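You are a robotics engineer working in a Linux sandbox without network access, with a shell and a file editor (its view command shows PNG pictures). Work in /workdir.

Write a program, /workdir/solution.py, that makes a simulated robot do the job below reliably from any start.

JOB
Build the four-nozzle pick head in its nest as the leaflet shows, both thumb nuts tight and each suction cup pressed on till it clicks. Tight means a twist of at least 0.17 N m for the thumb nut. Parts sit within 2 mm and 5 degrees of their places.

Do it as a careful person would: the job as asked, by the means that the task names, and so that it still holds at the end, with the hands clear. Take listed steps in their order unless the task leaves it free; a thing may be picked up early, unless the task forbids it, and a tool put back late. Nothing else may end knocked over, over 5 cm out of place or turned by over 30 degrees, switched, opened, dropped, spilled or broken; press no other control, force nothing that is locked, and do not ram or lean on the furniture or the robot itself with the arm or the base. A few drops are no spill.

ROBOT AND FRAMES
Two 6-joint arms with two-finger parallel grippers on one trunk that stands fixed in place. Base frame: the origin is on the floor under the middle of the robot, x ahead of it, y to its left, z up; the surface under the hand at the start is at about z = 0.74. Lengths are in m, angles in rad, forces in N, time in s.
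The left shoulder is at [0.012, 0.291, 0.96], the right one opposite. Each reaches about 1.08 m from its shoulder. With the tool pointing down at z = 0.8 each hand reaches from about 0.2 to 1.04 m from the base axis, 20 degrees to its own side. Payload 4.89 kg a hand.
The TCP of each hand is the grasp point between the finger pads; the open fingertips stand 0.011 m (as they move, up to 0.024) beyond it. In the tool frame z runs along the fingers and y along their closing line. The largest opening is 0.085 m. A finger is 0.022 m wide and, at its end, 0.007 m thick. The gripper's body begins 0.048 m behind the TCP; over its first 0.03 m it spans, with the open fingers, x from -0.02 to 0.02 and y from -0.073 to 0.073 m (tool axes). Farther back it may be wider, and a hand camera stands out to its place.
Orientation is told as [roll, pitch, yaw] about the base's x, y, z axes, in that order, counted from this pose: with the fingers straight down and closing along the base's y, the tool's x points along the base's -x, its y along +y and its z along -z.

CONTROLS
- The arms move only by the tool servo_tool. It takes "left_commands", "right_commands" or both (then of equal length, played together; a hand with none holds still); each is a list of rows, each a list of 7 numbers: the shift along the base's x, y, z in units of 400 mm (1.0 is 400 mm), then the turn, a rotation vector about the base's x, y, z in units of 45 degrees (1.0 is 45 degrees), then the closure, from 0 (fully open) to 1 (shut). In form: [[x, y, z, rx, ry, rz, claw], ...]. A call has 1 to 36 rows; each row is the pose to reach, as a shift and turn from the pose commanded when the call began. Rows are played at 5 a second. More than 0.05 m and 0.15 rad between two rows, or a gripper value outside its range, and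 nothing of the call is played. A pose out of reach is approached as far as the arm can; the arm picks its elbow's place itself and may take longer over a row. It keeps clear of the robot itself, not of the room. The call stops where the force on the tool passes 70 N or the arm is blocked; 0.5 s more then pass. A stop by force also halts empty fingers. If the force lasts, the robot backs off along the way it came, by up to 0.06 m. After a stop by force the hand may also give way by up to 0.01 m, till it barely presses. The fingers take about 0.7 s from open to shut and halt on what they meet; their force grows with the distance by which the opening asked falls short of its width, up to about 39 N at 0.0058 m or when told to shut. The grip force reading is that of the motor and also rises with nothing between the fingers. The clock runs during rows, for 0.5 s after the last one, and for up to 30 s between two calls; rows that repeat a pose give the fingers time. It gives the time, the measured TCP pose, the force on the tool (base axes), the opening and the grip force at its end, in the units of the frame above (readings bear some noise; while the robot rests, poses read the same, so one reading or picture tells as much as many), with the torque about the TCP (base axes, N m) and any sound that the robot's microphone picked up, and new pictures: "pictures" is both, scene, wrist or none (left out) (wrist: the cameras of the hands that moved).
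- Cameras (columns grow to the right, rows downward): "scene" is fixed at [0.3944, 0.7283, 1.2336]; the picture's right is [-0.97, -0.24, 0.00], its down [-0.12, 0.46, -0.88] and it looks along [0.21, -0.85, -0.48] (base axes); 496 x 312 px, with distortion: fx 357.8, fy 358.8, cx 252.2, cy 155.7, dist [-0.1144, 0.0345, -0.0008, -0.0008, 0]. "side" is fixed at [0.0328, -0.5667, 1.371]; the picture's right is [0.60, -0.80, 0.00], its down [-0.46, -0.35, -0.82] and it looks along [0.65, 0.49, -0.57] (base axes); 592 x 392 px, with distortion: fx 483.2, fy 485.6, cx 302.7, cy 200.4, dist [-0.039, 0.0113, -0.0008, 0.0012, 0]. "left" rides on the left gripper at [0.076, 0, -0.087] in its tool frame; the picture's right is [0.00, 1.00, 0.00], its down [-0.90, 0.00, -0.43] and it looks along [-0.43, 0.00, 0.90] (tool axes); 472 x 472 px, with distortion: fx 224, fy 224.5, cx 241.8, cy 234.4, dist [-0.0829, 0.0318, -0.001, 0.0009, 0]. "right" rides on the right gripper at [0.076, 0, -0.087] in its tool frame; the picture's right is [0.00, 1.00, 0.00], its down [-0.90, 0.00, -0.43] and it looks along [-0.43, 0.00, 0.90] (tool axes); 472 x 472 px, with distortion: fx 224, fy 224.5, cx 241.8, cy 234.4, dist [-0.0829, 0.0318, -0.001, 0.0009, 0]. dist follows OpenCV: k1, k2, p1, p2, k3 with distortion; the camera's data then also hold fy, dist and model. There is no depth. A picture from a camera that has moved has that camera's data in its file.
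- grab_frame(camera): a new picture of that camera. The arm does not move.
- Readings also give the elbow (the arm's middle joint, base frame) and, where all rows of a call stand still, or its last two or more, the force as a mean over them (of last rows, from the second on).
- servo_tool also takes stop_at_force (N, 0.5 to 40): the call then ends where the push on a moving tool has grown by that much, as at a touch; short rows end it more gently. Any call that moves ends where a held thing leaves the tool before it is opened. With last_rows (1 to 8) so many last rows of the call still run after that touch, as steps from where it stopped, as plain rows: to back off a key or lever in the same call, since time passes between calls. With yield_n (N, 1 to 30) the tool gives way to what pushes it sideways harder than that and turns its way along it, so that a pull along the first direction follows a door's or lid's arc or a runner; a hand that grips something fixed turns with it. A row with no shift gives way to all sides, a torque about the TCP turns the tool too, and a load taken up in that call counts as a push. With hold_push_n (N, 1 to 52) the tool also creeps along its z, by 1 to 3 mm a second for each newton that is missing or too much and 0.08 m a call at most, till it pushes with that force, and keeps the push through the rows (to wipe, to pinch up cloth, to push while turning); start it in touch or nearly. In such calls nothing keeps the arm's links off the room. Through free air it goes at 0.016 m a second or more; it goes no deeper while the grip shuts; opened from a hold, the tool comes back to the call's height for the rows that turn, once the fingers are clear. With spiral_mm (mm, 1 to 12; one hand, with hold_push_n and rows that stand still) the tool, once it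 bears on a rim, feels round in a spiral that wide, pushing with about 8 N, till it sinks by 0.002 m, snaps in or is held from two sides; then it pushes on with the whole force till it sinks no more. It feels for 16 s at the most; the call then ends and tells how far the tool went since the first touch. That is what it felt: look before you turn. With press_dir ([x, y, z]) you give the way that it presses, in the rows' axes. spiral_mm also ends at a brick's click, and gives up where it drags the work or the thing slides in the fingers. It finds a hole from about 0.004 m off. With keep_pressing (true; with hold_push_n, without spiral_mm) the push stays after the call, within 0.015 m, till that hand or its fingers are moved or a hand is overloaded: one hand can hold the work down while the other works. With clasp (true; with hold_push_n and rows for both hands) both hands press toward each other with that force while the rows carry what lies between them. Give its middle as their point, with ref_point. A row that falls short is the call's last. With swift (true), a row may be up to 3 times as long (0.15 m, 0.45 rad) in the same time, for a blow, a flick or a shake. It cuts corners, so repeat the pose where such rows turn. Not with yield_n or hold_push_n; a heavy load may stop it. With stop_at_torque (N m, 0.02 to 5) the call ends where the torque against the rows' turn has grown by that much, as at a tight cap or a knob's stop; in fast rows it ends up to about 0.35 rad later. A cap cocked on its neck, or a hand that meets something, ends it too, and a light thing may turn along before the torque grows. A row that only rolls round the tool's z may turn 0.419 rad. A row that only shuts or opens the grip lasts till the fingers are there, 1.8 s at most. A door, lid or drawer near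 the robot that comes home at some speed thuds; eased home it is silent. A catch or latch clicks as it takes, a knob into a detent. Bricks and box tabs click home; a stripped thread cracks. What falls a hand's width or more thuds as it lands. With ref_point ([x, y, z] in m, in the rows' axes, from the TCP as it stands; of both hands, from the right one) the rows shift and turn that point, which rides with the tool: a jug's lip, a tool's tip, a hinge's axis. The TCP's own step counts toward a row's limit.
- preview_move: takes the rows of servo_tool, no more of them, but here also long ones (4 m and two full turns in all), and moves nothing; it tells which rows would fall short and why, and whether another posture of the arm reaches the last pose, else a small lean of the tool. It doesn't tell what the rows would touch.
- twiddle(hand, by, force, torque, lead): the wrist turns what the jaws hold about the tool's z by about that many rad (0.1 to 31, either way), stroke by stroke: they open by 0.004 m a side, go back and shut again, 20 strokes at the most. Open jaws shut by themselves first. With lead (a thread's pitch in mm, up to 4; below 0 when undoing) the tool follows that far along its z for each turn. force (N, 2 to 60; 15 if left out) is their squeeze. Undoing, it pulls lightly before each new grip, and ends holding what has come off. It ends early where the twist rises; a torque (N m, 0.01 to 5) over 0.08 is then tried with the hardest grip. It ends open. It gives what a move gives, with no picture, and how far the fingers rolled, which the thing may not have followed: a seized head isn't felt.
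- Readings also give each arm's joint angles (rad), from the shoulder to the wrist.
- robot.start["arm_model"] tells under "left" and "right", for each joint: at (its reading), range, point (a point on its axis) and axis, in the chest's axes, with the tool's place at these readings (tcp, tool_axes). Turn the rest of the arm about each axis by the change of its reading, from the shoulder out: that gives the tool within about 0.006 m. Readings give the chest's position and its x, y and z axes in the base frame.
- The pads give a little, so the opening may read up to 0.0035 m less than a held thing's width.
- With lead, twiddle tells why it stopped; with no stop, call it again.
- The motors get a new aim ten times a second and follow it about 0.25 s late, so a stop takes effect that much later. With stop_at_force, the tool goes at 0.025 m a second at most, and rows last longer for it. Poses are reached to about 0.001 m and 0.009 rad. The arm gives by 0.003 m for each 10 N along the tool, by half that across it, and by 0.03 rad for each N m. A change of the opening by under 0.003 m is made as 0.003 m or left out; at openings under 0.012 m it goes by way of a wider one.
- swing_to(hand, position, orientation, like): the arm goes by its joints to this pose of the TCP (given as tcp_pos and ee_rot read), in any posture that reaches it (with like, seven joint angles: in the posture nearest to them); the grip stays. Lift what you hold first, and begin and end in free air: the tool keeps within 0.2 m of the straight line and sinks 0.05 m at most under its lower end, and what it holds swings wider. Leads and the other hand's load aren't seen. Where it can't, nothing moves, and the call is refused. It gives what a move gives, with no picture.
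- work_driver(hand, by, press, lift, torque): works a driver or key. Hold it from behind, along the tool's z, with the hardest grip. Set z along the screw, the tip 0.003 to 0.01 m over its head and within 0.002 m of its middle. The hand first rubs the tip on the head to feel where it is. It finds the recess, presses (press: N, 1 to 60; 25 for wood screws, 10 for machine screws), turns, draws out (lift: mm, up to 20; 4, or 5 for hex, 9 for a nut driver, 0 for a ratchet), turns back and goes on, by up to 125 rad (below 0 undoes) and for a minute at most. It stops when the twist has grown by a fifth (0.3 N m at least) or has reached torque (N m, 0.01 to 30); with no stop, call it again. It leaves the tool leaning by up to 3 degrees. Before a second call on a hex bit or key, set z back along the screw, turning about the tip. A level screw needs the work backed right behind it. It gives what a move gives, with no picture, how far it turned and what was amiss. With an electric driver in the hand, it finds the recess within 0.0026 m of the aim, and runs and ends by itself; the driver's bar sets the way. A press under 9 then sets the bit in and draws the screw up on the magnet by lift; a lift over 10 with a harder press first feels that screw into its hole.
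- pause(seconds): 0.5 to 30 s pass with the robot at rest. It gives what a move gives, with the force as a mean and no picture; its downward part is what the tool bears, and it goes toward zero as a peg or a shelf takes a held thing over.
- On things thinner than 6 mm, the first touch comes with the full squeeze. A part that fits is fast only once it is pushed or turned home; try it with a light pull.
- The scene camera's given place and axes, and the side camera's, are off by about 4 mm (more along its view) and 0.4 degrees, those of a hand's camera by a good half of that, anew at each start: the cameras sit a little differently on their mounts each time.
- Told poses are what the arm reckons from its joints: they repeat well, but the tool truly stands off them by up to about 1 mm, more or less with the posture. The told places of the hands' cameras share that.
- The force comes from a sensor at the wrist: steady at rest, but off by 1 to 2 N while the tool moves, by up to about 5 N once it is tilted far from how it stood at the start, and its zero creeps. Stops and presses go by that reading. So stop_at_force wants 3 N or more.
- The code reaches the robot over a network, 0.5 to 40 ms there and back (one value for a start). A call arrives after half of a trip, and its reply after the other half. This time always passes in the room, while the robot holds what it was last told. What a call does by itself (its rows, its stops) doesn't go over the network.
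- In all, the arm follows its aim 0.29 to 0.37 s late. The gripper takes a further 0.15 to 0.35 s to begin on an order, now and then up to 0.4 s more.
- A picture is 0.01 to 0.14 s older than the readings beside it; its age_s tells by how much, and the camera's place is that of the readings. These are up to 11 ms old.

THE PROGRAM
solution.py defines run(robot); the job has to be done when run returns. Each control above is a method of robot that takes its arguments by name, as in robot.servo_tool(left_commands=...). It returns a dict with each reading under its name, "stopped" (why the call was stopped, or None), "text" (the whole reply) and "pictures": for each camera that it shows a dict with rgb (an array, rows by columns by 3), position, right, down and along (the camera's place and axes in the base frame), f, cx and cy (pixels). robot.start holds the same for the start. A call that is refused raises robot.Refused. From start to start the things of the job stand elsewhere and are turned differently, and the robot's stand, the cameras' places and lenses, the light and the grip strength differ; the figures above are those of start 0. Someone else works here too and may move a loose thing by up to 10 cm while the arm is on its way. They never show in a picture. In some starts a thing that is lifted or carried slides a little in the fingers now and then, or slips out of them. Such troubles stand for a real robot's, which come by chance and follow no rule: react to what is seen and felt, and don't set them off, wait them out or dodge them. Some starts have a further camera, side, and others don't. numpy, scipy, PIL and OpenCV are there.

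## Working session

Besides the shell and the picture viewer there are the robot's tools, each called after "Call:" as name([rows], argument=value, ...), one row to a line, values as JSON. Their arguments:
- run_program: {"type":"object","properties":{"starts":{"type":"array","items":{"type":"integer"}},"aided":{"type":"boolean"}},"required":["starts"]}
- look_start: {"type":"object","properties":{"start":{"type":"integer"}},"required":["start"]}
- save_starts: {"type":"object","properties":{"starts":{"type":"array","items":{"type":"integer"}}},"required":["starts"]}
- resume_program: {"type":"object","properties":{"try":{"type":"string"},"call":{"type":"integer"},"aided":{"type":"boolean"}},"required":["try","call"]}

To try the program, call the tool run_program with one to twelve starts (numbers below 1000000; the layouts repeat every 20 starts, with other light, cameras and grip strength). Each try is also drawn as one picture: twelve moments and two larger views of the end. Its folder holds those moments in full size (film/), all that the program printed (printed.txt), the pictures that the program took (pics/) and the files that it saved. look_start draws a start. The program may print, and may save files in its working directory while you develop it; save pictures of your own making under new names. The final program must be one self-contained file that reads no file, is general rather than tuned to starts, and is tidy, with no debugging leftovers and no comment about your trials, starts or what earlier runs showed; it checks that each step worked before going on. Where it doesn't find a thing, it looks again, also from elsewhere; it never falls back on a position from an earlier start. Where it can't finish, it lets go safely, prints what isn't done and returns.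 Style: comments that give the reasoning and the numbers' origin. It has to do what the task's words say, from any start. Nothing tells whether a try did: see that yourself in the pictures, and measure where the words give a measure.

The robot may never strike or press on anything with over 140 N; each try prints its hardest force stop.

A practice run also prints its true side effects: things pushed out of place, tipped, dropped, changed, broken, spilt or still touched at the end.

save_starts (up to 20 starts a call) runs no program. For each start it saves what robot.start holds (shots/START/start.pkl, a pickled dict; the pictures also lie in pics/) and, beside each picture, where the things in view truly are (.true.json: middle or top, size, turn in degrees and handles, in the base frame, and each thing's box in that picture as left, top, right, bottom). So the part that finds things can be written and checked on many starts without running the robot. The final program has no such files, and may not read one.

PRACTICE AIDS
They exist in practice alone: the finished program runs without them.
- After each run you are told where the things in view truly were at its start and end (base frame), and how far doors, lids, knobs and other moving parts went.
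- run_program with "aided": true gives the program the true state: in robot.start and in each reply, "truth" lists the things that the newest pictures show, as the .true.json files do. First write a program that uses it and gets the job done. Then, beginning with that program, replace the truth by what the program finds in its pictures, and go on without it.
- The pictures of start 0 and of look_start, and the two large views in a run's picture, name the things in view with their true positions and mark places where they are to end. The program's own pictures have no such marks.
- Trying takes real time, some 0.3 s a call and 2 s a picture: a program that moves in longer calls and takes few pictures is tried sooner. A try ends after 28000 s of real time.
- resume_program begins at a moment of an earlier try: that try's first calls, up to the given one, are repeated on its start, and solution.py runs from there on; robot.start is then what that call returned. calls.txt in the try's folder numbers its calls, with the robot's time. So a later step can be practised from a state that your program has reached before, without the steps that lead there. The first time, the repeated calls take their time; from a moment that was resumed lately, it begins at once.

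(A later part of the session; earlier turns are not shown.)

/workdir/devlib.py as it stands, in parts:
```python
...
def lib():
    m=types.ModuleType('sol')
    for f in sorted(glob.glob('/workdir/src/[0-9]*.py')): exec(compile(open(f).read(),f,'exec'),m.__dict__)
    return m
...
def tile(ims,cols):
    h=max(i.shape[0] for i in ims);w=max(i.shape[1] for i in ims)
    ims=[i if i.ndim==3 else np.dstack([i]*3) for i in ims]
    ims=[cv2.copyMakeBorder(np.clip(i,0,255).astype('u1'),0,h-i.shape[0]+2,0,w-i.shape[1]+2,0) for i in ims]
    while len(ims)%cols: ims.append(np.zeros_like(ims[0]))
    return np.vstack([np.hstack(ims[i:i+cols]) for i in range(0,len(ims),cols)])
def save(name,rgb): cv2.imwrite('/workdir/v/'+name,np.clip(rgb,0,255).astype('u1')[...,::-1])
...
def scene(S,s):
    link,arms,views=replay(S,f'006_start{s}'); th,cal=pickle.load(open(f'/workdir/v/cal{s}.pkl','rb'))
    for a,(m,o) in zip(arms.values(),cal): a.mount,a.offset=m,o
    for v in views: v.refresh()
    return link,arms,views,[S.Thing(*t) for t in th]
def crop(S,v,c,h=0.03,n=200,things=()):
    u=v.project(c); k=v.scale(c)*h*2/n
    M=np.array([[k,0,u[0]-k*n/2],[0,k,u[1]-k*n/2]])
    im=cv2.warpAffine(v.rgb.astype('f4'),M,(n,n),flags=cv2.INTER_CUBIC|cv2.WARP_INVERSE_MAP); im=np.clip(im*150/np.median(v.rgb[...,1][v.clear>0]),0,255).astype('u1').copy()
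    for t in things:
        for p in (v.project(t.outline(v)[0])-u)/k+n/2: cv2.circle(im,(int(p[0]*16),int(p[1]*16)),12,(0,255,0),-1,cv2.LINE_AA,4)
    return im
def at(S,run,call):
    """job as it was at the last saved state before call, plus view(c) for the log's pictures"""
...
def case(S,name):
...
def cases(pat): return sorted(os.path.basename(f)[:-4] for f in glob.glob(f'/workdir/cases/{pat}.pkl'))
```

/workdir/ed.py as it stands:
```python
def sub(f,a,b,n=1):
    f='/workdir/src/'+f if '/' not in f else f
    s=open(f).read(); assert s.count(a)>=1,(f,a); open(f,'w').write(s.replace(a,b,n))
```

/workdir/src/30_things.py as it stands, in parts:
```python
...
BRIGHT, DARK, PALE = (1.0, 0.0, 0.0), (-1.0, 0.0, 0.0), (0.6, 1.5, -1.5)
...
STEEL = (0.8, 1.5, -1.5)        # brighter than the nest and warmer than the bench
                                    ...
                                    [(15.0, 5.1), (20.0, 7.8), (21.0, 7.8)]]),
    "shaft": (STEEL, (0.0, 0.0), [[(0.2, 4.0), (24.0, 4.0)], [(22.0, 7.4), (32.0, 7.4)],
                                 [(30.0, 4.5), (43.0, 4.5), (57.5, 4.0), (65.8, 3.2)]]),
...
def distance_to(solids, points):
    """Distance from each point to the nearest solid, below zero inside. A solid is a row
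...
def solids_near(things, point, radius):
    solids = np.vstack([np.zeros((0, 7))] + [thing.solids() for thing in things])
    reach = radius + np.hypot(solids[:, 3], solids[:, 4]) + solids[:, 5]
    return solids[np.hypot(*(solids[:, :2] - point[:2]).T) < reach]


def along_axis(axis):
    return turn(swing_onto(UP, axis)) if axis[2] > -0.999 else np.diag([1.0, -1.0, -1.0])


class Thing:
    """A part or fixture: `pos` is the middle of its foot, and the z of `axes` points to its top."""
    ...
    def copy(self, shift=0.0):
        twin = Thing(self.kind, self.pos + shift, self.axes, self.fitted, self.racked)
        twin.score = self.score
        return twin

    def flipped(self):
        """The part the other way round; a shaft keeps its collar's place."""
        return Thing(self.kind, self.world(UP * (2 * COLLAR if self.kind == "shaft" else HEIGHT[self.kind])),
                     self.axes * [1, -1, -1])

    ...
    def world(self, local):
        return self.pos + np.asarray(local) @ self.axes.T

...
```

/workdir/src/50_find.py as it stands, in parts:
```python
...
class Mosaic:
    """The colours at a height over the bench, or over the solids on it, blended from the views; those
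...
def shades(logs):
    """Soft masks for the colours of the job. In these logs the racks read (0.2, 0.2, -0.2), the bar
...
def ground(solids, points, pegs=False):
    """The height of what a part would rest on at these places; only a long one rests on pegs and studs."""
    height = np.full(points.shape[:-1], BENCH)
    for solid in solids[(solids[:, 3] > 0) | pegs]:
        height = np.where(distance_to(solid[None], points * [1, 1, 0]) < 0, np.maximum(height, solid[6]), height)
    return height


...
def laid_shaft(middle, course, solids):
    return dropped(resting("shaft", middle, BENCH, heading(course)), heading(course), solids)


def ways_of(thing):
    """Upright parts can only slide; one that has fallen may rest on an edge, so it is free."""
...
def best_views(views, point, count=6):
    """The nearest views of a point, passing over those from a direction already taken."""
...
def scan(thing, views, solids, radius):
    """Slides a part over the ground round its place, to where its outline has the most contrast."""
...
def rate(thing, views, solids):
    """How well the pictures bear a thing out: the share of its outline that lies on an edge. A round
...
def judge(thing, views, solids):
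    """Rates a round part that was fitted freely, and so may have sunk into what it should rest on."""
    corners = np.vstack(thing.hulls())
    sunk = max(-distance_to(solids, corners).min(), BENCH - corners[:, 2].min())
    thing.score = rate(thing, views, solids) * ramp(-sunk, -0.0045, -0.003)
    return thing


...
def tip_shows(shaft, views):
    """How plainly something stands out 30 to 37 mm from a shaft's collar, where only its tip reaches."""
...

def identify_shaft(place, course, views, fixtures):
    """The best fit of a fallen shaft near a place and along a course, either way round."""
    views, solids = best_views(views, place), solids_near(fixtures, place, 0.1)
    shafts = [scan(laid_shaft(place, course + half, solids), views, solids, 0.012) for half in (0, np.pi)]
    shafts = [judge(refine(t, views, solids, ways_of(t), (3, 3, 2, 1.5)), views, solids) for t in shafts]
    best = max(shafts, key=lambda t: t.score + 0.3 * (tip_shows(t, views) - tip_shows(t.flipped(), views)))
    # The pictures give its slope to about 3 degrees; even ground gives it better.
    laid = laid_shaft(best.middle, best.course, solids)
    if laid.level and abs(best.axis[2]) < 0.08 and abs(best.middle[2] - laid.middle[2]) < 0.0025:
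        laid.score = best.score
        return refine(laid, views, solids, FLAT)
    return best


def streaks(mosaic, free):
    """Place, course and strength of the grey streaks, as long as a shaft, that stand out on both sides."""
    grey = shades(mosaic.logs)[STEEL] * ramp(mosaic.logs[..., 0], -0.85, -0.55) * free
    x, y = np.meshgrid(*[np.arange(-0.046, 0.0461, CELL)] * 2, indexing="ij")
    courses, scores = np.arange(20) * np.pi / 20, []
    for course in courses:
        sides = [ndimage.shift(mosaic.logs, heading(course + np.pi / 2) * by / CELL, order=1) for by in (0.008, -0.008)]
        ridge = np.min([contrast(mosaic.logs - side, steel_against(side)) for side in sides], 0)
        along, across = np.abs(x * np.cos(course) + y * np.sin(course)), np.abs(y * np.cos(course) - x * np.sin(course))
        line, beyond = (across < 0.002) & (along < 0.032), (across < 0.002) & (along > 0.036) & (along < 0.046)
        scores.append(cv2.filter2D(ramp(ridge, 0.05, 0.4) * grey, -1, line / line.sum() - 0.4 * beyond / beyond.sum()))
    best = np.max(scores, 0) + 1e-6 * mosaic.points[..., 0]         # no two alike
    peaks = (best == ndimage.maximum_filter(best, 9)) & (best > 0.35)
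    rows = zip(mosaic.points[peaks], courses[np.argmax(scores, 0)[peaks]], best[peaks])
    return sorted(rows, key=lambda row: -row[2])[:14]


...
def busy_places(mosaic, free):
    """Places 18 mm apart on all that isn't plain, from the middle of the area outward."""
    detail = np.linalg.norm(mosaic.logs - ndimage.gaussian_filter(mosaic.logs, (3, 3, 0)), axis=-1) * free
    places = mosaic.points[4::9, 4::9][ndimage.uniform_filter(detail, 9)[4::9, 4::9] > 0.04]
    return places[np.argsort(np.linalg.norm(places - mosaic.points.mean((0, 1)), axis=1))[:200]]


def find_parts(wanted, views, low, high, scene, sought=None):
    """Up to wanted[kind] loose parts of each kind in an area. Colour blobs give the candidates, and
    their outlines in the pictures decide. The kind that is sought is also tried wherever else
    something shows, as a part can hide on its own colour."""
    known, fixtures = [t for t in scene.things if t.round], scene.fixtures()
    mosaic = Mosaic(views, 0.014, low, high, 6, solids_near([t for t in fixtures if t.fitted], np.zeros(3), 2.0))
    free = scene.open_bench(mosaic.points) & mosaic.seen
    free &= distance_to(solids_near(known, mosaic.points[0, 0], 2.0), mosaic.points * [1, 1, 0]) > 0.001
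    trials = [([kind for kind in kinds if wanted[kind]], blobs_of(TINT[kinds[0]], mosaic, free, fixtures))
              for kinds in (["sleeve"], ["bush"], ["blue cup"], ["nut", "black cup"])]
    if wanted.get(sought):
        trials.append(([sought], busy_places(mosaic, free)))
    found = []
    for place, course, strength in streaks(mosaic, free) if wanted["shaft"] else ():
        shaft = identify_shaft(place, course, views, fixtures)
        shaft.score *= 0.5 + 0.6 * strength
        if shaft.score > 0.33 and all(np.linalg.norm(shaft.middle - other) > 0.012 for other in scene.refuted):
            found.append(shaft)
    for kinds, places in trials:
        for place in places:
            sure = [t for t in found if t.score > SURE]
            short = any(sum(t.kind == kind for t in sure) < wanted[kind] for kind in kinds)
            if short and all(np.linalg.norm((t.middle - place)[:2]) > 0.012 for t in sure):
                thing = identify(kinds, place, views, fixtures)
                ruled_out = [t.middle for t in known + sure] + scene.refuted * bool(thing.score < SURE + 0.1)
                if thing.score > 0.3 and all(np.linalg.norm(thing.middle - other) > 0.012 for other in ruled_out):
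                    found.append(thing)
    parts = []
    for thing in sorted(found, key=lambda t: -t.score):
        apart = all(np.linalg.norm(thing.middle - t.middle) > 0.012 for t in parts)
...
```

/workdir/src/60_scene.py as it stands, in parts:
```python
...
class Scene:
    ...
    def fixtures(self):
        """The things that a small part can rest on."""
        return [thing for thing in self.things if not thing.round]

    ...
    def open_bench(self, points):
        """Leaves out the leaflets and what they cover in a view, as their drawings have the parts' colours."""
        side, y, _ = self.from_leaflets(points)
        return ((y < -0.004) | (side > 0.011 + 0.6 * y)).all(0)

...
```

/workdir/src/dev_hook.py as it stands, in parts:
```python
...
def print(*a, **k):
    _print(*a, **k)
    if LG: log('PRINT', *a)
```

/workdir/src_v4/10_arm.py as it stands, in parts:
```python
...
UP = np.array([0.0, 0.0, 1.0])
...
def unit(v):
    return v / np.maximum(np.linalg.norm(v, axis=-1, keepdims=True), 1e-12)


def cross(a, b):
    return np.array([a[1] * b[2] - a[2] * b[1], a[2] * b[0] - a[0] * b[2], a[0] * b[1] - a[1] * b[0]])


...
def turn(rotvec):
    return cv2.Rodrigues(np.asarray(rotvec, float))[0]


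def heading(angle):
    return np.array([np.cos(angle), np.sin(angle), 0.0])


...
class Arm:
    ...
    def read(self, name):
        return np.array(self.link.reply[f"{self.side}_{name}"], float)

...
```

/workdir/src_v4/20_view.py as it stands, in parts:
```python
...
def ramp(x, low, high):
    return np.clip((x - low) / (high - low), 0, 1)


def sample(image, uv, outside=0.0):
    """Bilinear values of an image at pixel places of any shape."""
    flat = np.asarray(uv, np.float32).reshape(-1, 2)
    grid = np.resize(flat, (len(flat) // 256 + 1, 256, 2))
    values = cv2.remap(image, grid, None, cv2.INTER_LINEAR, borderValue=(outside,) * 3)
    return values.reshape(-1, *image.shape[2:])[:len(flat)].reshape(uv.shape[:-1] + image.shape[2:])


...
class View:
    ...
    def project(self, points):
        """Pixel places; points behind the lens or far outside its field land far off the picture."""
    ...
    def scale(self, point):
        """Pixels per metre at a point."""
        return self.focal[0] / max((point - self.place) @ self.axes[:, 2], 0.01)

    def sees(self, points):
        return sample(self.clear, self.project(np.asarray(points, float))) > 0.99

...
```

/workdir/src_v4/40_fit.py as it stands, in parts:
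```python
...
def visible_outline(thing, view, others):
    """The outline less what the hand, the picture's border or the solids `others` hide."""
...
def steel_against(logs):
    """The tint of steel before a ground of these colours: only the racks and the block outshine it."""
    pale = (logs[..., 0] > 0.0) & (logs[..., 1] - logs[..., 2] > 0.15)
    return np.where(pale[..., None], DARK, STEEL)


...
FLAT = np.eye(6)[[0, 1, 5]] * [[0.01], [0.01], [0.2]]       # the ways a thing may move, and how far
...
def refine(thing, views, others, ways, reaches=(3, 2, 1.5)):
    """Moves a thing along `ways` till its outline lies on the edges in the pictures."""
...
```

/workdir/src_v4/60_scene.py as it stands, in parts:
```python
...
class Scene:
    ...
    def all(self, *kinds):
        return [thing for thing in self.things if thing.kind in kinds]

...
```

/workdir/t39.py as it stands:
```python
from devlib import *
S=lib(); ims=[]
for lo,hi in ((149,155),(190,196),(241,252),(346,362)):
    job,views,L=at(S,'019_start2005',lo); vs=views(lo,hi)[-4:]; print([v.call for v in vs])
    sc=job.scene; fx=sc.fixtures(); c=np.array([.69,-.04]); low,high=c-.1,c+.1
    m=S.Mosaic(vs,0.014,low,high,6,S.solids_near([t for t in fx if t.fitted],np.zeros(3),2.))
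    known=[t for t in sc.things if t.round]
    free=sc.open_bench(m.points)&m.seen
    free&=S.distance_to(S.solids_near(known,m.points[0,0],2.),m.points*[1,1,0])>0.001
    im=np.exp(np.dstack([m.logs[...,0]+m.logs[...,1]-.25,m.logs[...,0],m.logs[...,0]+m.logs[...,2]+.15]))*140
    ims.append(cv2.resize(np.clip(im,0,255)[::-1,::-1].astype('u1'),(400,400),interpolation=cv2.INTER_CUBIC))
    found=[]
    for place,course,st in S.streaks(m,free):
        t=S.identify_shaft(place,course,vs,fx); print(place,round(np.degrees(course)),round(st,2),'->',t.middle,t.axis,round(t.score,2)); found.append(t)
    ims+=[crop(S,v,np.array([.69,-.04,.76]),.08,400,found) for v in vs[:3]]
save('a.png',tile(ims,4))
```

```bash
cd /workdir && python3 - <<'E'
from ed import sub
sub('50_find.py','''    for solid in solids[(solids[:, 3] > 0) | pegs]:''','''    for solid in solids[(solids[:, 3] + solids[:, 5] > 0.005) | pegs]:''')
sub('60_scene.py','''        return [thing for thing in self.things if not thing.round]''','''        return [thing for thing in self.things if not thing.round or (thing.fitted and thing.kind == "bush")]''')
sub('30_things.py','[[(0.2, 4.0), (24.0, 4.0)], [(22.0','[[(0.2, 4.0), (8.0, 4.0), (16.0, 4.0), (24.0, 4.0)], [(22.0')
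s=open('src/50_find.py').read()
a=s.index('def identify_shaft'); b=s.index('def streaks')
s=s[:a]+'''def identify_shaft(place, course, views, fixtures):
    """The best fit of a fallen shaft near a place and along a course, either way round. Its glints pull
    a free fit astray, so it is also fitted as the ground would hold it."""
    views, solids = best_views(views, place), solids_near(fixtures, place, 0.1)
    shafts = []
    for half in (0, np.pi):
        guesses = [scan(laid_shaft(place + by * heading(course), course + half, solids), views[:4], solids, 0.0045)
                   for by in np.arange(-0.018, 0.019, 0.006)]
        for shaft in sorted(guesses, key=lambda t: -t.score)[:2]:
            for reaches in ((3, 3), (2, 1.5)):
                shaft = refine(laid_shaft(shaft.middle, shaft.course, solids), views, solids, FLAT, reaches)
            shafts += [shaft, refine(shaft.copy(), views, solids, ways_of(shaft), (3, 2, 1.5))]
    # The pictures give its slope to about 3 degrees; even ground gives it better.
    return max(shafts, key=lambda t: judge(t, views, solids).score + 0.06 * t.level
               + 0.3 * (tip_shows(t, views) - tip_shows(t.flipped(), views)))


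'''+s[b:]
open('src/50_find.py','w').write(s)
sub('50_find.py','''    free = scene.open_bench(mosaic.points) & mosaic.seen
    free &= distance_to(solids_near(known, mosaic.points[0, 0], 2.0), mosaic.points * [1, 1, 0]) > 0.001
''','''
    def beside(things):
        apart = distance_to(solids_near(things, mosaic.points[0, 0], 2.0), mosaic.points * [1, 1, 0]) > 0.001
        return apart & mosaic.seen & scene.open_bench(mosaic.points)

    free, found = beside(known), []
''')
sub('50_find.py','''    if wanted.get(sought):
        trials.append(([sought], busy_places(mosaic, free)))
    found = []
    for place, course, strength in streaks(mosaic, free) if wanted["shaft"] else ():''','''    for place, course, strength in streaks(mosaic, beside([t for t in known if t not in fixtures])) if wanted["shaft"] else ():''')
sub('50_find.py','''            found.append(shaft)
''','''            found.append(shaft)
    # A shaft that fell lies; only one that somebody moved may stand, and from above it looks like much else.
    if wanted.get(sought) and not (sought == "shaft" and found):
        trials.append(([sought], busy_places(mosaic, free)))
''')
sub('./t39.py',"known=[t for t in sc.things if t.round]","known=[t for t in sc.things if t.round and t not in fx]")
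sub('./t39.py',"round(t.score,2)); found.append(t)","round(t.score,2),round(t.score*(.5+.6*st),2)); found+=[t]*int(t.score>.3)")
E
time python3 t39.py
```

```text
[149, 151, 153, 155]
[ 0.696 -0.034  0.788] 90 0.76 -> [ 0.6947 -0.0461  0.7853] [ 0.1641 -0.9321  0.3228] 0.25 0.24
[ 0.726 -0.124  0.754] 90 0.5 -> [ 0.7284 -0.1481  0.7637] [-0.0856  0.9324  0.3511] 0.15 0.12
[0.604 0.046 0.754] 144 0.46 -> [0.6044 0.0474 0.7654] [-0.845   0.5348 -0.    ] 0.16 0.13
[ 0.696 -0.002  0.788] 81 0.43 -> [ 0.6928 -0.0191  0.7941] [-0.1373 -0.9785  0.1537] 0.23 0.17
[ 0.726 -0.14   0.754] 90 0.39 -> [ 0.7239 -0.1569  0.7717] [0.0819 0.9686 0.2347] 0.08 0.06
[0.59  0.058 0.754] 135 0.38 -> [0.5952 0.0549 0.7654] [ 0.7014 -0.7128 -0.    ] 0.11 0.08
[0.708 0.002 0.788] 54 0.38 -> [ 0.6977 -0.0191  0.7938] [-0.5168 -0.7622  0.3899] 0.19 0.14
[0.722 0.026 0.754] 0 0.36 -> [0.7091 0.021  0.7814] [-0.9996 -0.0267  0.    ] 0.18 0.13
[0.7   0.026 0.754] 0 0.35 -> [0.7167 0.0248 0.7792] [-0.9159  0.0311  0.4002] 0.16 0.11
[190, 192, 194, 196]
[ 0.646 -0.038  0.754] 171 0.77 -> [ 0.6503 -0.0402  0.755 ] [ 0.943  -0.0922  0.3197] 0.36 0.35
[ 0.696 -0.036  0.788] 90 0.53 -> [ 0.7005 -0.0625  0.7901] [ 0.0099  0.9921 -0.125 ] 0.15 0.12
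[0.604 0.046 0.754] 144 0.45 -> [0.6031 0.0492 0.7654] [-0.8606  0.5093  0.    ] 0.16 0.12
[0.59  0.058 0.754] 135 0.39 -> [0.596  0.0546 0.7654] [ 0.7048 -0.7094 -0.    ] 0.12 0.09
[ 0.726 -0.124  0.754] 90 0.35 -> [ 0.7276 -0.1326  0.7767] [-0.2062 -0.9675  0.1462] 0.19 0.14
[244, 246, 248, 250]
[ 0.69  -0.028  0.788] 99 0.54 -> [ 0.6918 -0.0279  0.7883] [ 0.1007 -0.9525  0.2873] 0.22 0.18
[ 0.638 -0.038  0.754] 171 0.52 -> [ 0.6498 -0.0408  0.7527] [-0.9544  0.1041 -0.2799] 0.46 0.38
[0.604 0.046 0.754] 144 0.51 -> [0.5941 0.0503 0.7714] [-0.807   0.4286  0.4062] 0.17 0.14
[0.69  0.004 0.788] 90 0.49 -> [ 0.6914 -0.0112  0.7814] [ 0.0014 -1.      0.    ] 0.16 0.13
[0.702 0.002 0.788] 72 0.42 -> [ 0.6956 -0.0118  0.7909] [-0.2914 -0.8443  0.4497] 0.19 0.14
[ 0.618 -0.034  0.754] 171 0.39 -> [ 0.6391 -0.0369  0.7474] [ 0.9862 -0.1655  0.    ] 0.22 0.16
[0.704 0.02  0.788] 153 0.38 -> [0.7097 0.0198 0.7814] [-0.9138  0.4062  0.    ] 0.15 0.11
[355, 357, 359, 361]
[0.602 0.046 0.754] 144 0.69 -> [0.6047 0.0428 0.7654] [-0.8685  0.4957  0.    ] 0.23 0.21
[0.73  0.    0.754] 90 0.48 -> [ 0.7254 -0.0042  0.7752] [ 0.0084 -0.9997 -0.0227] 0.24 0.19
[ 0.696 -0.038  0.788] 90 0.48 -> [ 0.6958 -0.0458  0.7927] [-0.0138 -0.9922  0.124 ] 0.18 0.14
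[ 0.654 -0.038  0.754] 0 0.46 -> [ 0.6497 -0.0386  0.7512] [-0.9741  0.0219 -0.225 ] 0.37 0.29
[0.726 0.018 0.754] 99 0.46 -> [0.7268 0.0142 0.7794] [-0.1921  0.9565  0.2195] 0.15 0.12
[0.688 0.004 0.754] 90 0.45 -> [ 0.6904 -0.0139  0.7814] [ 0.0082 -1.      0.    ] 0.18 0.14
[ 0.692 -0.026  0.788] 99 0.43 -> [ 0.6912 -0.028   0.7814] [ 0.1283 -0.9917  0.    ] 0.15 0.11
[ 0.636 -0.038  0.754] 171 0.43 -> [ 0.6501 -0.0402  0.7513] [-0.9606  0.1009 -0.2589] 0.48 0.36
[0.706 0.002 0.788] 117 0.42 -> [0.7029 0.0097 0.7814] [ 0.5081 -0.8613  0.    ] 0.15 0.11
[0.692 0.02  0.788] 54 0.41 -> [0.6997 0.0259 0.7814] [0.6125 0.7905 0.    ] 0.15 0.11
[ 0.73  -0.09   0.754] 90 0.4 -> [ 0.7255 -0.1116  0.7757] [-0.002  -0.9999  0.0137] 0.24 0.18
[0.648 0.056 0.754] 63 0.37 -> [0.6548 0.0686 0.7654] [0.4595 0.8882 0.    ] 0.16 0.11
[ 0.618 -0.036  0.754] 171 0.35 -> [ 0.6363 -0.0332  0.7474] [ 0.9776 -0.2106  0.    ] 0.23 0.16
real	0m18.583s
user	0m18.092s
sys	0m0.592s
```

```bash
cd /workdir && cat > t40.py <<'E'
from devlib import *
import sys,time
S=lib()
def ridge(shaft,views):
    h=np.r_[np.arange(2,64.1,2),-9,-7,-5,71,73,75]/1000; line=shaft.world(h[:,None]*S.UP); tot=[]
    wide=np.where(np.abs(h-.03)<.014,.011,.007)[:,None]
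    for v in views:
        side=S.unit(S.cross(shaft.axis,v.place-shaft.middle))
        on=np.mean([S.sample(v.logs,v.project(line+k*side)) for k in(-.0015,0,.0015)],0)
        l,r=(S.sample(v.logs,v.project(line+k*wide*side)) for k in(1,-1)); w=[.7,1.5,1.5]
        x=np.tanh(np.sqrt(np.maximum(np.sum((on-l)*w*(on-r)*w,1),0))/.3)*S.shades(on)[S.STEEL]*S.ramp(on[:,0],-.85,-.55)
        tot.append(np.where(v.sees(line),x,np.nan))
    x=np.nan_to_num(np.nanmean(tot,0)); return x[:32].mean()-.4*x[32:].mean()
def one(name,job,vs,p,tr):
    sc=job.scene; fx=sc.fixtures(); low,high=p[:2]-.15,p[:2]+.15; t0=time.process_time()
    m=S.Mosaic(vs,0.014,low,high,6,S.solids_near([t for t in fx if t.fitted],np.zeros(3),2.))
    known=[t for t in sc.things if t.round and t not in fx]
    free=sc.open_bench(m.points)&m.seen&(S.distance_to(S.solids_near(known,m.points[0,0],2.),m.points*[1,1,0])>0.001)
    rows=[]
    for place,course,st in S.streaks(m,free):
        t=S.identify_shaft(place,course,vs,fx); d=[np.linalg.norm(t.middle-c) for c in tr]; k=np.argmin(d) if d else -1
        rows.append((k if d and d[k]<.03 else -1,d[k] if d else 1,t.score,st,ridge(t,S.best_views(vs,place))))
    out=[]
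    for k in range(len(tr)):
        r=max([r for r in rows if r[0]==k],key=lambda r:r[2]*(.5+.6*r[3]),default=None); out.append('MISS' if not r else '%.1fmm %.2f %.2f r%.2f'%(r[1]*1000,*r[2:]))
    f=[r for r in rows if r[0]<0]
    print(name,' | '.join(out),' F:',' '.join('%.2f,%.2f,r%.2f'%r[2:] for r in {max(f,key=lambda r:r[2]*(.5+.6*r[3])),max(f,key=lambda r:r[4])}) if f else '','%.0fs'%(time.process_time()-t0),flush=True)
import warnings; warnings.simplefilter('ignore')
if sys.argv[1]=='2005':
    for lo,hi,tr in ((149,155,[[.703,-.033,.7934]]),(190,196,[[.65,-.039,.752],[.706,-.033,.7934]]),(241,252,[[.65,-.039,.752]]),(346,362,[[.65,-.039,.752]])):
        job,views,L=at(S,'019_start2005',lo); one(lo,job,views(lo,hi)[-4:],np.array([.69,-.04]),np.array(tr))
for n in cases(sys.argv[2]):
    job,vs,x=case(S,n); p=x['place']
    one(n,job,vs,p,[np.array(y['centre']) for y in x['after'] if 'shaft' in y['name'] and y['tilt']>20 and np.abs(np.array(y['centre'])[:2]-p[:2]).max()<.14])
E
(python3 t40.py 2005 'shaft_4*' > v/o1.txt &  python3 t40.py x 'shaft_[56]*' > v/o2.txt; wait); cat v/o1.txt v/o2.txt
```

```text
149 17.5mm 0.25 0.76 r0.35  F: 0.18,0.58,r0.21 0.10,0.47,r0.26 8s
190 3.3mm 0.36 0.77 r0.79 | 10.2mm 0.19 0.53 r0.11  F: 0.19,0.39,r0.11 0.13,0.49,r0.42 6s
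241 1.9mm 0.46 0.52 r0.81  F: 0.22,0.54,r0.43 7s
346 1.4mm 0.48 0.43 r0.74  F: 0.15,0.43,r0.47 0.24,0.48,r0.45 9s
shaft_41_055 0.8mm 0.55 0.61 r0.33  F: 0.28,0.63,r0.55 0.31,0.70,r0.38 8s
shaft_41_069 0.7mm 0.59 0.82 r0.50 | 1.0mm 0.79 0.99 r0.98  F: 0.34,0.54,r0.14 0.30,0.69,r0.56 9s
shaft_41_083 1.2mm 0.71 0.96 r0.94  F: 0.24,0.56,r0.56 0.34,0.41,r0.33 8s
shaft_41_097 2.3mm 0.45 0.68 r0.31 | 0.7mm 0.72 0.96 r0.96 | 1.2mm 0.73 0.87 r0.86  F: 0.41,0.65,r0.61 5s
shaft_44_055 1.7mm 0.77 0.95 r0.92  F: 0.26,0.45,r0.52 0.48,0.45,r0.34 4s
shaft_44_069 1.8mm 0.78 0.91 r0.85 | 1.8mm 0.77 0.99 r0.97  F: 0.29,0.56,r0.57 0.34,0.59,r0.30 6s
shaft_44_083 1.4mm 0.78 0.93 r0.94 | 1.1mm 0.70 0.81 r0.84  F: 0.33,0.55,r0.56 5s
shaft_44_097 0.7mm 0.64 0.72 r0.85 | 1.6mm 0.76 0.94 r0.82 | 1.2mm 0.66 0.88 r0.82 | 1.8mm 0.78 0.99 r0.97  F: 0.31,0.59,r0.50 0.30,0.54,r0.54 6s
shaft_47_055 0.6mm 0.58 0.99 r0.79  F: 0.31,0.71,r0.39 2s
shaft_47_069 1.7mm 0.60 0.97 r0.80 | 0.6mm 0.49 0.69 r0.60  F: 0.25,0.77,r0.40 2s
shaft_47_083 0.8mm 0.57 0.70 r0.63 | 0.6mm 0.74 1.00 r0.99  F: 0.32,0.49,r0.30 0.26,0.53,r0.55 7s
shaft_47_097 1.5mm 0.56 0.96 r0.77 | 1.0mm 0.54 0.66 r0.79 | 0.7mm 0.53 0.66 r0.59  F: 0.28,0.58,r0.63 0.33,0.69,r0.38 5s
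shaft_52_055 0.8mm 0.62 0.79 r0.71  F: 0.35,0.58,r0.66 0.57,0.59,r-0.00 6s
shaft_52_069 1.2mm 0.53 0.94 r0.85 | 0.9mm 0.54 0.79 r0.69  F: 0.41,0.76,r0.50 4s
shaft_52_083 1.8mm 0.54 0.88 r0.86 | 1.2mm 0.60 0.91 r0.84 | 0.9mm 0.56 0.73 r0.69  F:  2s
shaft_52_097 1.9mm 0.42 0.93 r0.83 | 1.1mm 0.60 0.87 r0.77 | 1.1mm 0.59 0.83 r0.73 | 1.4mm 0.52 0.66 r0.68  F: 0.50,0.66,r0.17 0.37,0.53,r0.53 7s
shaft_56_055   F:  0s
shaft_56_069 1.4mm 0.75 0.98 r0.98  F: 0.42,0.66,r0.57 0.38,0.53,r0.59 8s
shaft_56_083   F: 0.73,0.42,r0.94 9s
shaft_56_097 1.4mm 0.77 1.00 r0.98 | 1.4mm 0.73 0.97 r0.95  F: 0.30,0.58,r0.49 0.38,0.50,r0.35 7s
shaft_57_055 12.1mm 0.52 0.54 r0.10  F: 0.32,0.65,r0.20 0.32,0.48,r0.52 8s
shaft_57_069 0.8mm 0.73 1.00 r0.96 | 11.6mm 0.54 0.50 r0.10  F: 0.56,0.38,r-0.05 0.34,0.49,r0.45 6s
shaft_57_083 1.1mm 0.49 0.62 r0.65 | 1.2mm 0.73 0.79 r0.93 | 3.5mm 0.53 0.56 r0.27  F: 0.39,0.57,r0.30 0.26,0.46,r0.62 5s
shaft_57_097 2.2mm 0.54 0.88 r0.67 | 1.5mm 0.47 0.64 r0.63 | 1.3mm 0.75 0.95 r0.94 | 1.1mm 0.50 0.53 r0.23  F: 0.30,0.67,r0.55 0.31,0.65,r0.25 6s
shaft_58_055 2.0mm 0.47 0.82 r0.60  F: 0.33,0.55,r0.56 0.39,0.55,r0.39 5s
shaft_58_069 1.7mm 0.49 0.86 r0.55 | 1.2mm 0.70 0.92 r0.83  F: 0.37,0.49,r0.57 0.38,0.51,r0.54 5s
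shaft_58_083 1.6mm 0.51 0.83 r0.52 | 0.5mm 0.63 0.95 r0.88 | 0.5mm 0.58 0.83 r0.69  F: 0.41,0.55,r0.43 5s
shaft_58_097 2.5mm 0.48 0.79 r0.56 | 1.0mm 0.55 0.91 r0.75 | 0.8mm 0.62 0.85 r0.65 | 0.8mm 0.61 0.80 r0.72  F: 0.34,0.63,r0.55 7s
shaft_65_055 1.2mm 0.66 0.97 r0.80  F: 0.38,0.63,r0.55 0.69,0.61,r0.12 5s
shaft_65_070 1.3mm 0.66 0.98 r0.80 | 1.3mm 0.82 0.86 r0.91  F: 0.33,0.65,r0.57 0.53,0.59,r0.13 5s
shaft_65_084 1.3mm 0.62 0.94 r0.81 | 1.7mm 0.73 0.63 r0.86  F: 0.47,0.47,r0.00 0.30,0.69,r0.52 5s
shaft_65_098 1.1mm 0.79 0.89 r0.79 | 1.3mm 0.57 0.95 r0.80 | 1.6mm 0.71 0.57 r0.56  F: 0.32,0.63,r0.57 0.49,0.49,r0.02 5s
```

```bash
cd /workdir && python3 - <<'E'
from ed import sub
sub('50_find.py','''        guesses = [scan(laid_shaft(place + by * heading(course), course + half, solids), views[:4], solids, 0.0045)
                   for by in np.arange(-0.018, 0.019, 0.006)]
        for shaft in sorted(guesses, key=lambda t: -t.score)[:2]:''','''        guesses = [scan(laid_shaft(place + turn(UP * course) @ [x, y, 0], course + half, solids), views[:4], solids, 0.003)
                   for x in np.arange(-0.018, 0.019, 0.006) for y in (-0.006, 0, 0.006)]
        for shaft in sorted(guesses, key=lambda t: -t.score)[:3]:''')
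E
(python3 t40.py 2005 'shaft_41*' > v/o1.txt &  python3 t40.py x 'shaft_5[78]*' > v/o2.txt; wait); cat v/o1.txt v/o2.txt
```

```text
149 27.8mm 0.25 0.76 r0.55  F: 0.21,0.58,r0.27 13s
190 3.3mm 0.36 0.77 r0.79 | 27.0mm 0.23 0.53 r0.52  F: 0.23,0.53,r0.60 9s
241 1.9mm 0.46 0.52 r0.81  F: 0.31,0.49,r0.15 0.22,0.54,r0.43 10s
346 1.4mm 0.48 0.43 r0.74  F: 0.28,0.45,r0.07 0.17,0.48,r0.42 11s
shaft_41_055 0.8mm 0.55 0.61 r0.33  F: 0.26,0.45,r0.66 0.31,0.70,r0.38 9s
shaft_41_069 0.7mm 0.59 0.82 r0.50 | 1.0mm 0.79 0.99 r0.98  F: 0.28,0.54,r0.58 0.35,0.50,r0.41 13s
shaft_41_083 1.2mm 0.71 0.96 r0.94  F: 0.29,0.48,r0.68 12s
shaft_41_097 1.6mm 0.50 0.68 r0.38 | 0.7mm 0.72 0.96 r0.96 | 1.2mm 0.73 0.87 r0.86  F: 0.28,0.54,r0.64 0.41,0.65,r0.61 10s
shaft_57_055 1.7mm 0.52 0.54 r0.19  F: 0.55,0.42,r-0.04 0.32,0.48,r0.52 16s
shaft_57_069 0.8mm 0.73 1.00 r0.96 | 2.8mm 0.44 0.50 r0.19  F: 0.56,0.40,r-0.05 0.31,0.48,r0.46 14s
shaft_57_083 1.0mm 0.49 0.62 r0.65 | 1.2mm 0.72 0.79 r0.93 | 6.8mm 0.42 0.56 r0.23  F: 0.39,0.54,r0.28 0.36,0.59,r0.63 10s
shaft_57_097 2.2mm 0.54 0.88 r0.67 | 1.8mm 0.48 0.64 r0.65 | 1.3mm 0.75 0.95 r0.94 | 1.6mm 0.51 0.53 r0.15  F: 0.31,0.62,r0.36 0.30,0.67,r0.55 11s
shaft_58_055 2.0mm 0.47 0.82 r0.60  F: 0.39,0.54,r0.55 0.33,0.55,r0.56 9s
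shaft_58_069 1.7mm 0.50 0.86 r0.55 | 1.2mm 0.70 0.92 r0.83  F: 0.38,0.49,r0.57 0.41,0.45,r0.55 15s
shaft_58_083 5.4mm 0.37 0.83 r0.57 | 0.5mm 0.63 0.95 r0.88 | 0.5mm 0.58 0.83 r0.69  F: 0.38,0.37,r0.56 0.40,0.55,r0.47 14s
shaft_58_097 2.5mm 0.48 0.79 r0.56 | 1.0mm 0.55 0.91 r0.75 | 0.8mm 0.62 0.85 r0.65 | 0.8mm 0.61 0.80 r0.72  F: 0.29,0.60,r0.61 0.34,0.63,r0.55 14s
```

```bash
cd /workdir && cat > t41.py <<'E'
from devlib import *
S=lib()
job,views,L=at(S,'019_start2005',141); close=views(139,147); far=views(149,155); sc=job.scene; fx=sc.fixtures()
sol=S.solids_near(fx,np.array([.705,-.03,.79]),.1); ims=[]
best=None
for dy in np.arange(-.045,-.02,.003):
  for dz in (.790,.793):
    t=S.Thing('shaft',[.704,dy+.033,dz],S.along_axis(np.array([0,-1.,0]))); S.refine(t,close,sol,S.ways_of(t),(5,4,3,2)); t.score=S.rate(t,close,sol)
    if best is None or t.score>best.score: best=t
t=best; print(t.middle,t.axis,t.score,S.rate(t,far,sol),S.judge(t.copy(),far,sol).score)
l=S.laid_shaft(t.middle,t.course,sol); print(l.middle,l.axis,S.rate(l,far,sol))
for v in close+far:
    p,n,ti=S.visible_outline(t,v,sol); k=v.scale(t.middle); o=S.sample(v.logs,v.project(p)+n*.004*k); i=S.sample(v.logs,v.project(p)-n*.002*k)
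    print(v.call,len(p),'pale %.2f'%(ti[:,0]<0).mean(),'out',np.median(o,0),'in',np.median(i,0),'%.2f'%S.rate(t,[v],sol))
    ims.append(crop(S,v,t.middle,.045,300,[t]))
save('a.png',tile(ims,4))
E
python3 t41.py
```

```text
[ 0.7041 -0.0361  0.7941] [-0.0872 -0.9942  0.0631] 0.26444075939795925 0.1561205651528368 0.1561205651528368
[ 0.7041 -0.0361  0.7923] [-0.0871 -0.9934 -0.0748] 0.14427650044074602
139 93 pale 0.03 out [-0.337   0.213  -0.1978] in [-0.2268  0.163  -0.098 ] 0.07
141 97 pale 0.09 out [-0.037   0.1415 -0.0916] in [-0.0716  0.1541 -0.0818] 0.37
145 93 pale 0.05 out [-0.1193  0.1634 -0.1289] in [-0.1641  0.1486 -0.085 ] 0.28
147 92 pale 0.14 out [ 0.1177  0.1755 -0.1478] in [-0.0125  0.1522 -0.0822] 0.33
149 90 pale 0.00 out [-0.2297  0.232  -0.2189] in [-0.3182  0.1632 -0.1   ] 0.01
151 91 pale 0.04 out [-0.4172  0.2003 -0.1786] in [-0.3067  0.1468 -0.0915] 0.17
153 97 pale 0.07 out [-0.313   0.1661 -0.1321] in [-0.1475  0.1592 -0.0835] 0.24
155 96 pale 0.39 out [-0.0565  0.2052 -0.165 ] in [-0.2045  0.1625 -0.0868] 0.20
```

View /workdir/v/a.png

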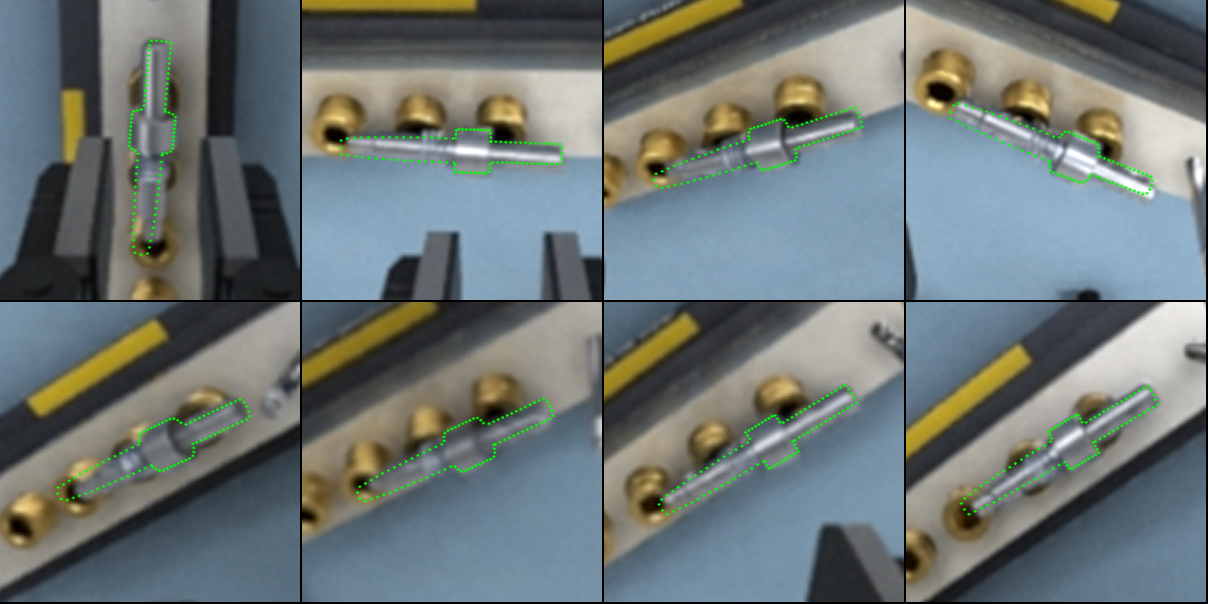

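```bash
cd /workdir && python3 - <<'E'
from ed import sub
sub('40_fit.py','''    """The tint of steel before a ground of these colours: only the racks and the block outshine it."""
    pale = (logs[..., 0] > 0.0) & (logs[..., 1] - logs[..., 2] > 0.15)
    return np.where(pale[..., None], DARK, STEEL)''','''    """The tint of steel before a ground of these colours. The racks and the block outshine it; where
    they are in shade, or before brass, a step of either sign counts."""
    light, warm = logs[..., :1], logs[..., 1:2] - logs[..., 2:] > 0.15
    return np.where(warm & (light > -0.55), np.multiply(DARK, light > 0), STEEL)''')
E
python3 t41.py; (python3 t40.py 2005 'shaft_4*_055' > v/o1.txt &  python3 t40.py x 'shaft_[56]*_0[59]?' > v/o2.txt; wait); cat v/o1.txt v/o2.txt
```

```text
[ 0.7053 -0.0356  0.7926] [-0.0148 -0.9991 -0.0397] 0.4942578224471167 0.42364872244224466 0.42364872244224466
[ 0.7053 -0.0355  0.7924] [-0.0147 -0.9971 -0.0748] 0.40484725568826047
139 91 pale 0.04 out [-0.3492  0.2283 -0.2204] in [-0.2221  0.1631 -0.0983] 0.56
141 96 pale 0.08 out [-0.0236  0.1429 -0.096 ] in [-0.0697  0.1541 -0.0839] 0.51
145 92 pale 0.05 out [-0.1241  0.1586 -0.1259] in [-0.1883  0.1515 -0.0837] 0.41
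147 94 pale 0.14 out [ 0.1153  0.1551 -0.1062] in [ 0.0067  0.1541 -0.0841] 0.50
149 89 pale 0.03 out [-0.224   0.2295 -0.2207] in [-0.2942  0.1622 -0.0993] 0.55
151 89 pale 0.03 out [-0.426   0.2091 -0.1802] in [-0.3195  0.1467 -0.0837] 0.29
153 95 pale 0.09 out [-0.3255  0.1909 -0.1628] in [-0.1358  0.1604 -0.082 ] 0.38
155 95 pale 0.29 out [-0.0844  0.2057 -0.1728] in [-0.1497  0.1624 -0.0859] 0.47
149 8.0mm 0.54 0.63 r0.20  F: 0.40,0.47,r0.03 0.17,0.47,r0.32 11s
190 1.1mm 0.49 0.86 r0.79 | 6.3mm 0.48 0.54 r0.11  F: 0.31,0.45,r0.31 0.44,0.54,r0.02 10s
241 1.9mm 0.51 0.58 r0.81  F: 0.43,0.47,r-0.07 0.27,0.58,r0.53 12s
346 1.3mm 0.56 0.49 r0.74  F: 0.40,0.53,r0.22 0.30,0.50,r0.45 11s
shaft_41_055 3.1mm 0.47 0.75 r0.36  F: 0.30,0.49,r0.56 0.42,0.45,r0.23 8s
shaft_44_055 1.7mm 0.77 0.95 r0.92  F: 0.38,0.45,r0.51 0.45,0.48,r0.31 8s
shaft_47_055 0.6mm 0.58 0.99 r0.79  F: 0.26,0.46,r0.45 0.28,0.69,r0.39 4s
shaft_52_055 0.8mm 0.62 0.79 r0.71  F: 0.35,0.60,r0.66 0.57,0.56,r-0.00 6s
shaft_52_097 1.2mm 0.47 0.93 r0.77 | 1.1mm 0.60 0.87 r0.77 | 1.1mm 0.60 0.82 r0.73 | 0.5mm 0.49 0.74 r0.69  F: 0.50,0.63,r0.32 0.32,0.56,r0.40 8s
shaft_56_055   F:  0s
shaft_56_097 1.4mm 0.77 1.00 r0.98 | 1.4mm 0.75 0.97 r0.95  F: 0.71,0.40,r0.51 0.39,0.51,r0.61 8s
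shaft_57_055 17.6mm 0.50 0.56 r-0.08  F: 0.35,0.50,r0.43 0.29,0.62,r0.47 11s
shaft_57_097 2.2mm 0.54 0.88 r0.67 | 1.5mm 0.59 0.66 r0.64 | 1.3mm 0.75 0.95 r0.94 | 1.0mm 0.50 0.59 r0.20  F: 0.30,0.62,r0.55 0.32,0.58,r0.49 10s
shaft_58_055 1.7mm 0.48 0.91 r0.60  F: 0.40,0.57,r0.14 0.40,0.50,r0.61 9s
shaft_58_097 4.5mm 0.35 0.89 r0.63 | 1.2mm 0.57 0.89 r0.77 | 0.8mm 0.63 0.85 r0.65 | 0.8mm 0.62 0.79 r0.72  F: 0.29,0.59,r0.60 0.36,0.88,r0.02 11s
shaft_65_055 1.2mm 0.66 0.97 r0.80  F: 0.37,0.65,r0.49 0.72,0.59,r0.12 8s
shaft_65_098 1.1mm 0.80 0.87 r0.79 | 1.3mm 0.58 0.95 r0.80 | 2.8mm 0.58 0.54 r0.62  F: 0.72,0.44,r0.50 8s
```

```bash
cd /workdir && cat > t42.py <<'E'
from devlib import *
import sys
S=lib(); ims=[]
for n in sys.argv[1:]:
    job,vs,x=case(S,n); p=x['place']; sc=job.scene; fx=sc.fixtures(); low,high=p[:2]-.15,p[:2]+.15
    tr=[np.array(y['centre']) for y in x['after'] if 'shaft' in y['name'] and y['tilt']>20]
    m=S.Mosaic(vs,0.014,low,high,6,S.solids_near([t for t in fx if t.fitted],np.zeros(3),2.))
    known=[t for t in sc.things if t.round and t not in fx]
    free=sc.open_bench(m.points)&m.seen&(S.distance_to(S.solids_near(known,m.points[0,0],2.),m.points*[1,1,0])>0.001)
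    rows=[S.identify_shaft(place,course,vs,fx) for place,course,st in S.streaks(m,free)]
    f=max([t for t in rows if all(np.linalg.norm(t.middle-c)>.03 for c in tr)],key=lambda t:t.score); print(n,f.middle,f.axis,f.score)
    ims+=[crop(S,v,f.middle,.05,260,[f]) for v in (S.best_views(vs,f.middle)*3)[:3]]
save('a.png',tile(ims,6))
E
python3 t42.py shaft_65_055 shaft_52_055 shaft_52_097 shaft_56_097 shaft_44_055 shaft_57_069
```

```text
shaft_65_055 [ 0.8484 -0.089   0.7713] [-0.1892 -0.9816  0.025 ] 0.7241267143589549
shaft_52_055 [ 0.88   -0.0389  0.7714] [0.5811 0.8138 0.    ] 0.5724646384501006
shaft_52_097 [ 0.856  -0.0724  0.7714] [-0.2753  0.9614  0.    ] 0.4963461987506719
shaft_56_097 [ 0.8778 -0.1092  0.7474] [-0.0859  0.9963 -0.    ] 0.7108341538240761
shaft_44_055 [ 0.7477 -0.0067  0.7745] [-0.3124  0.9418 -0.1242] 0.4734748604166299
shaft_57_069 [0.7286 0.1602 0.7592] [ 0.9964  0.0806 -0.0252] 0.5053335177199579
```

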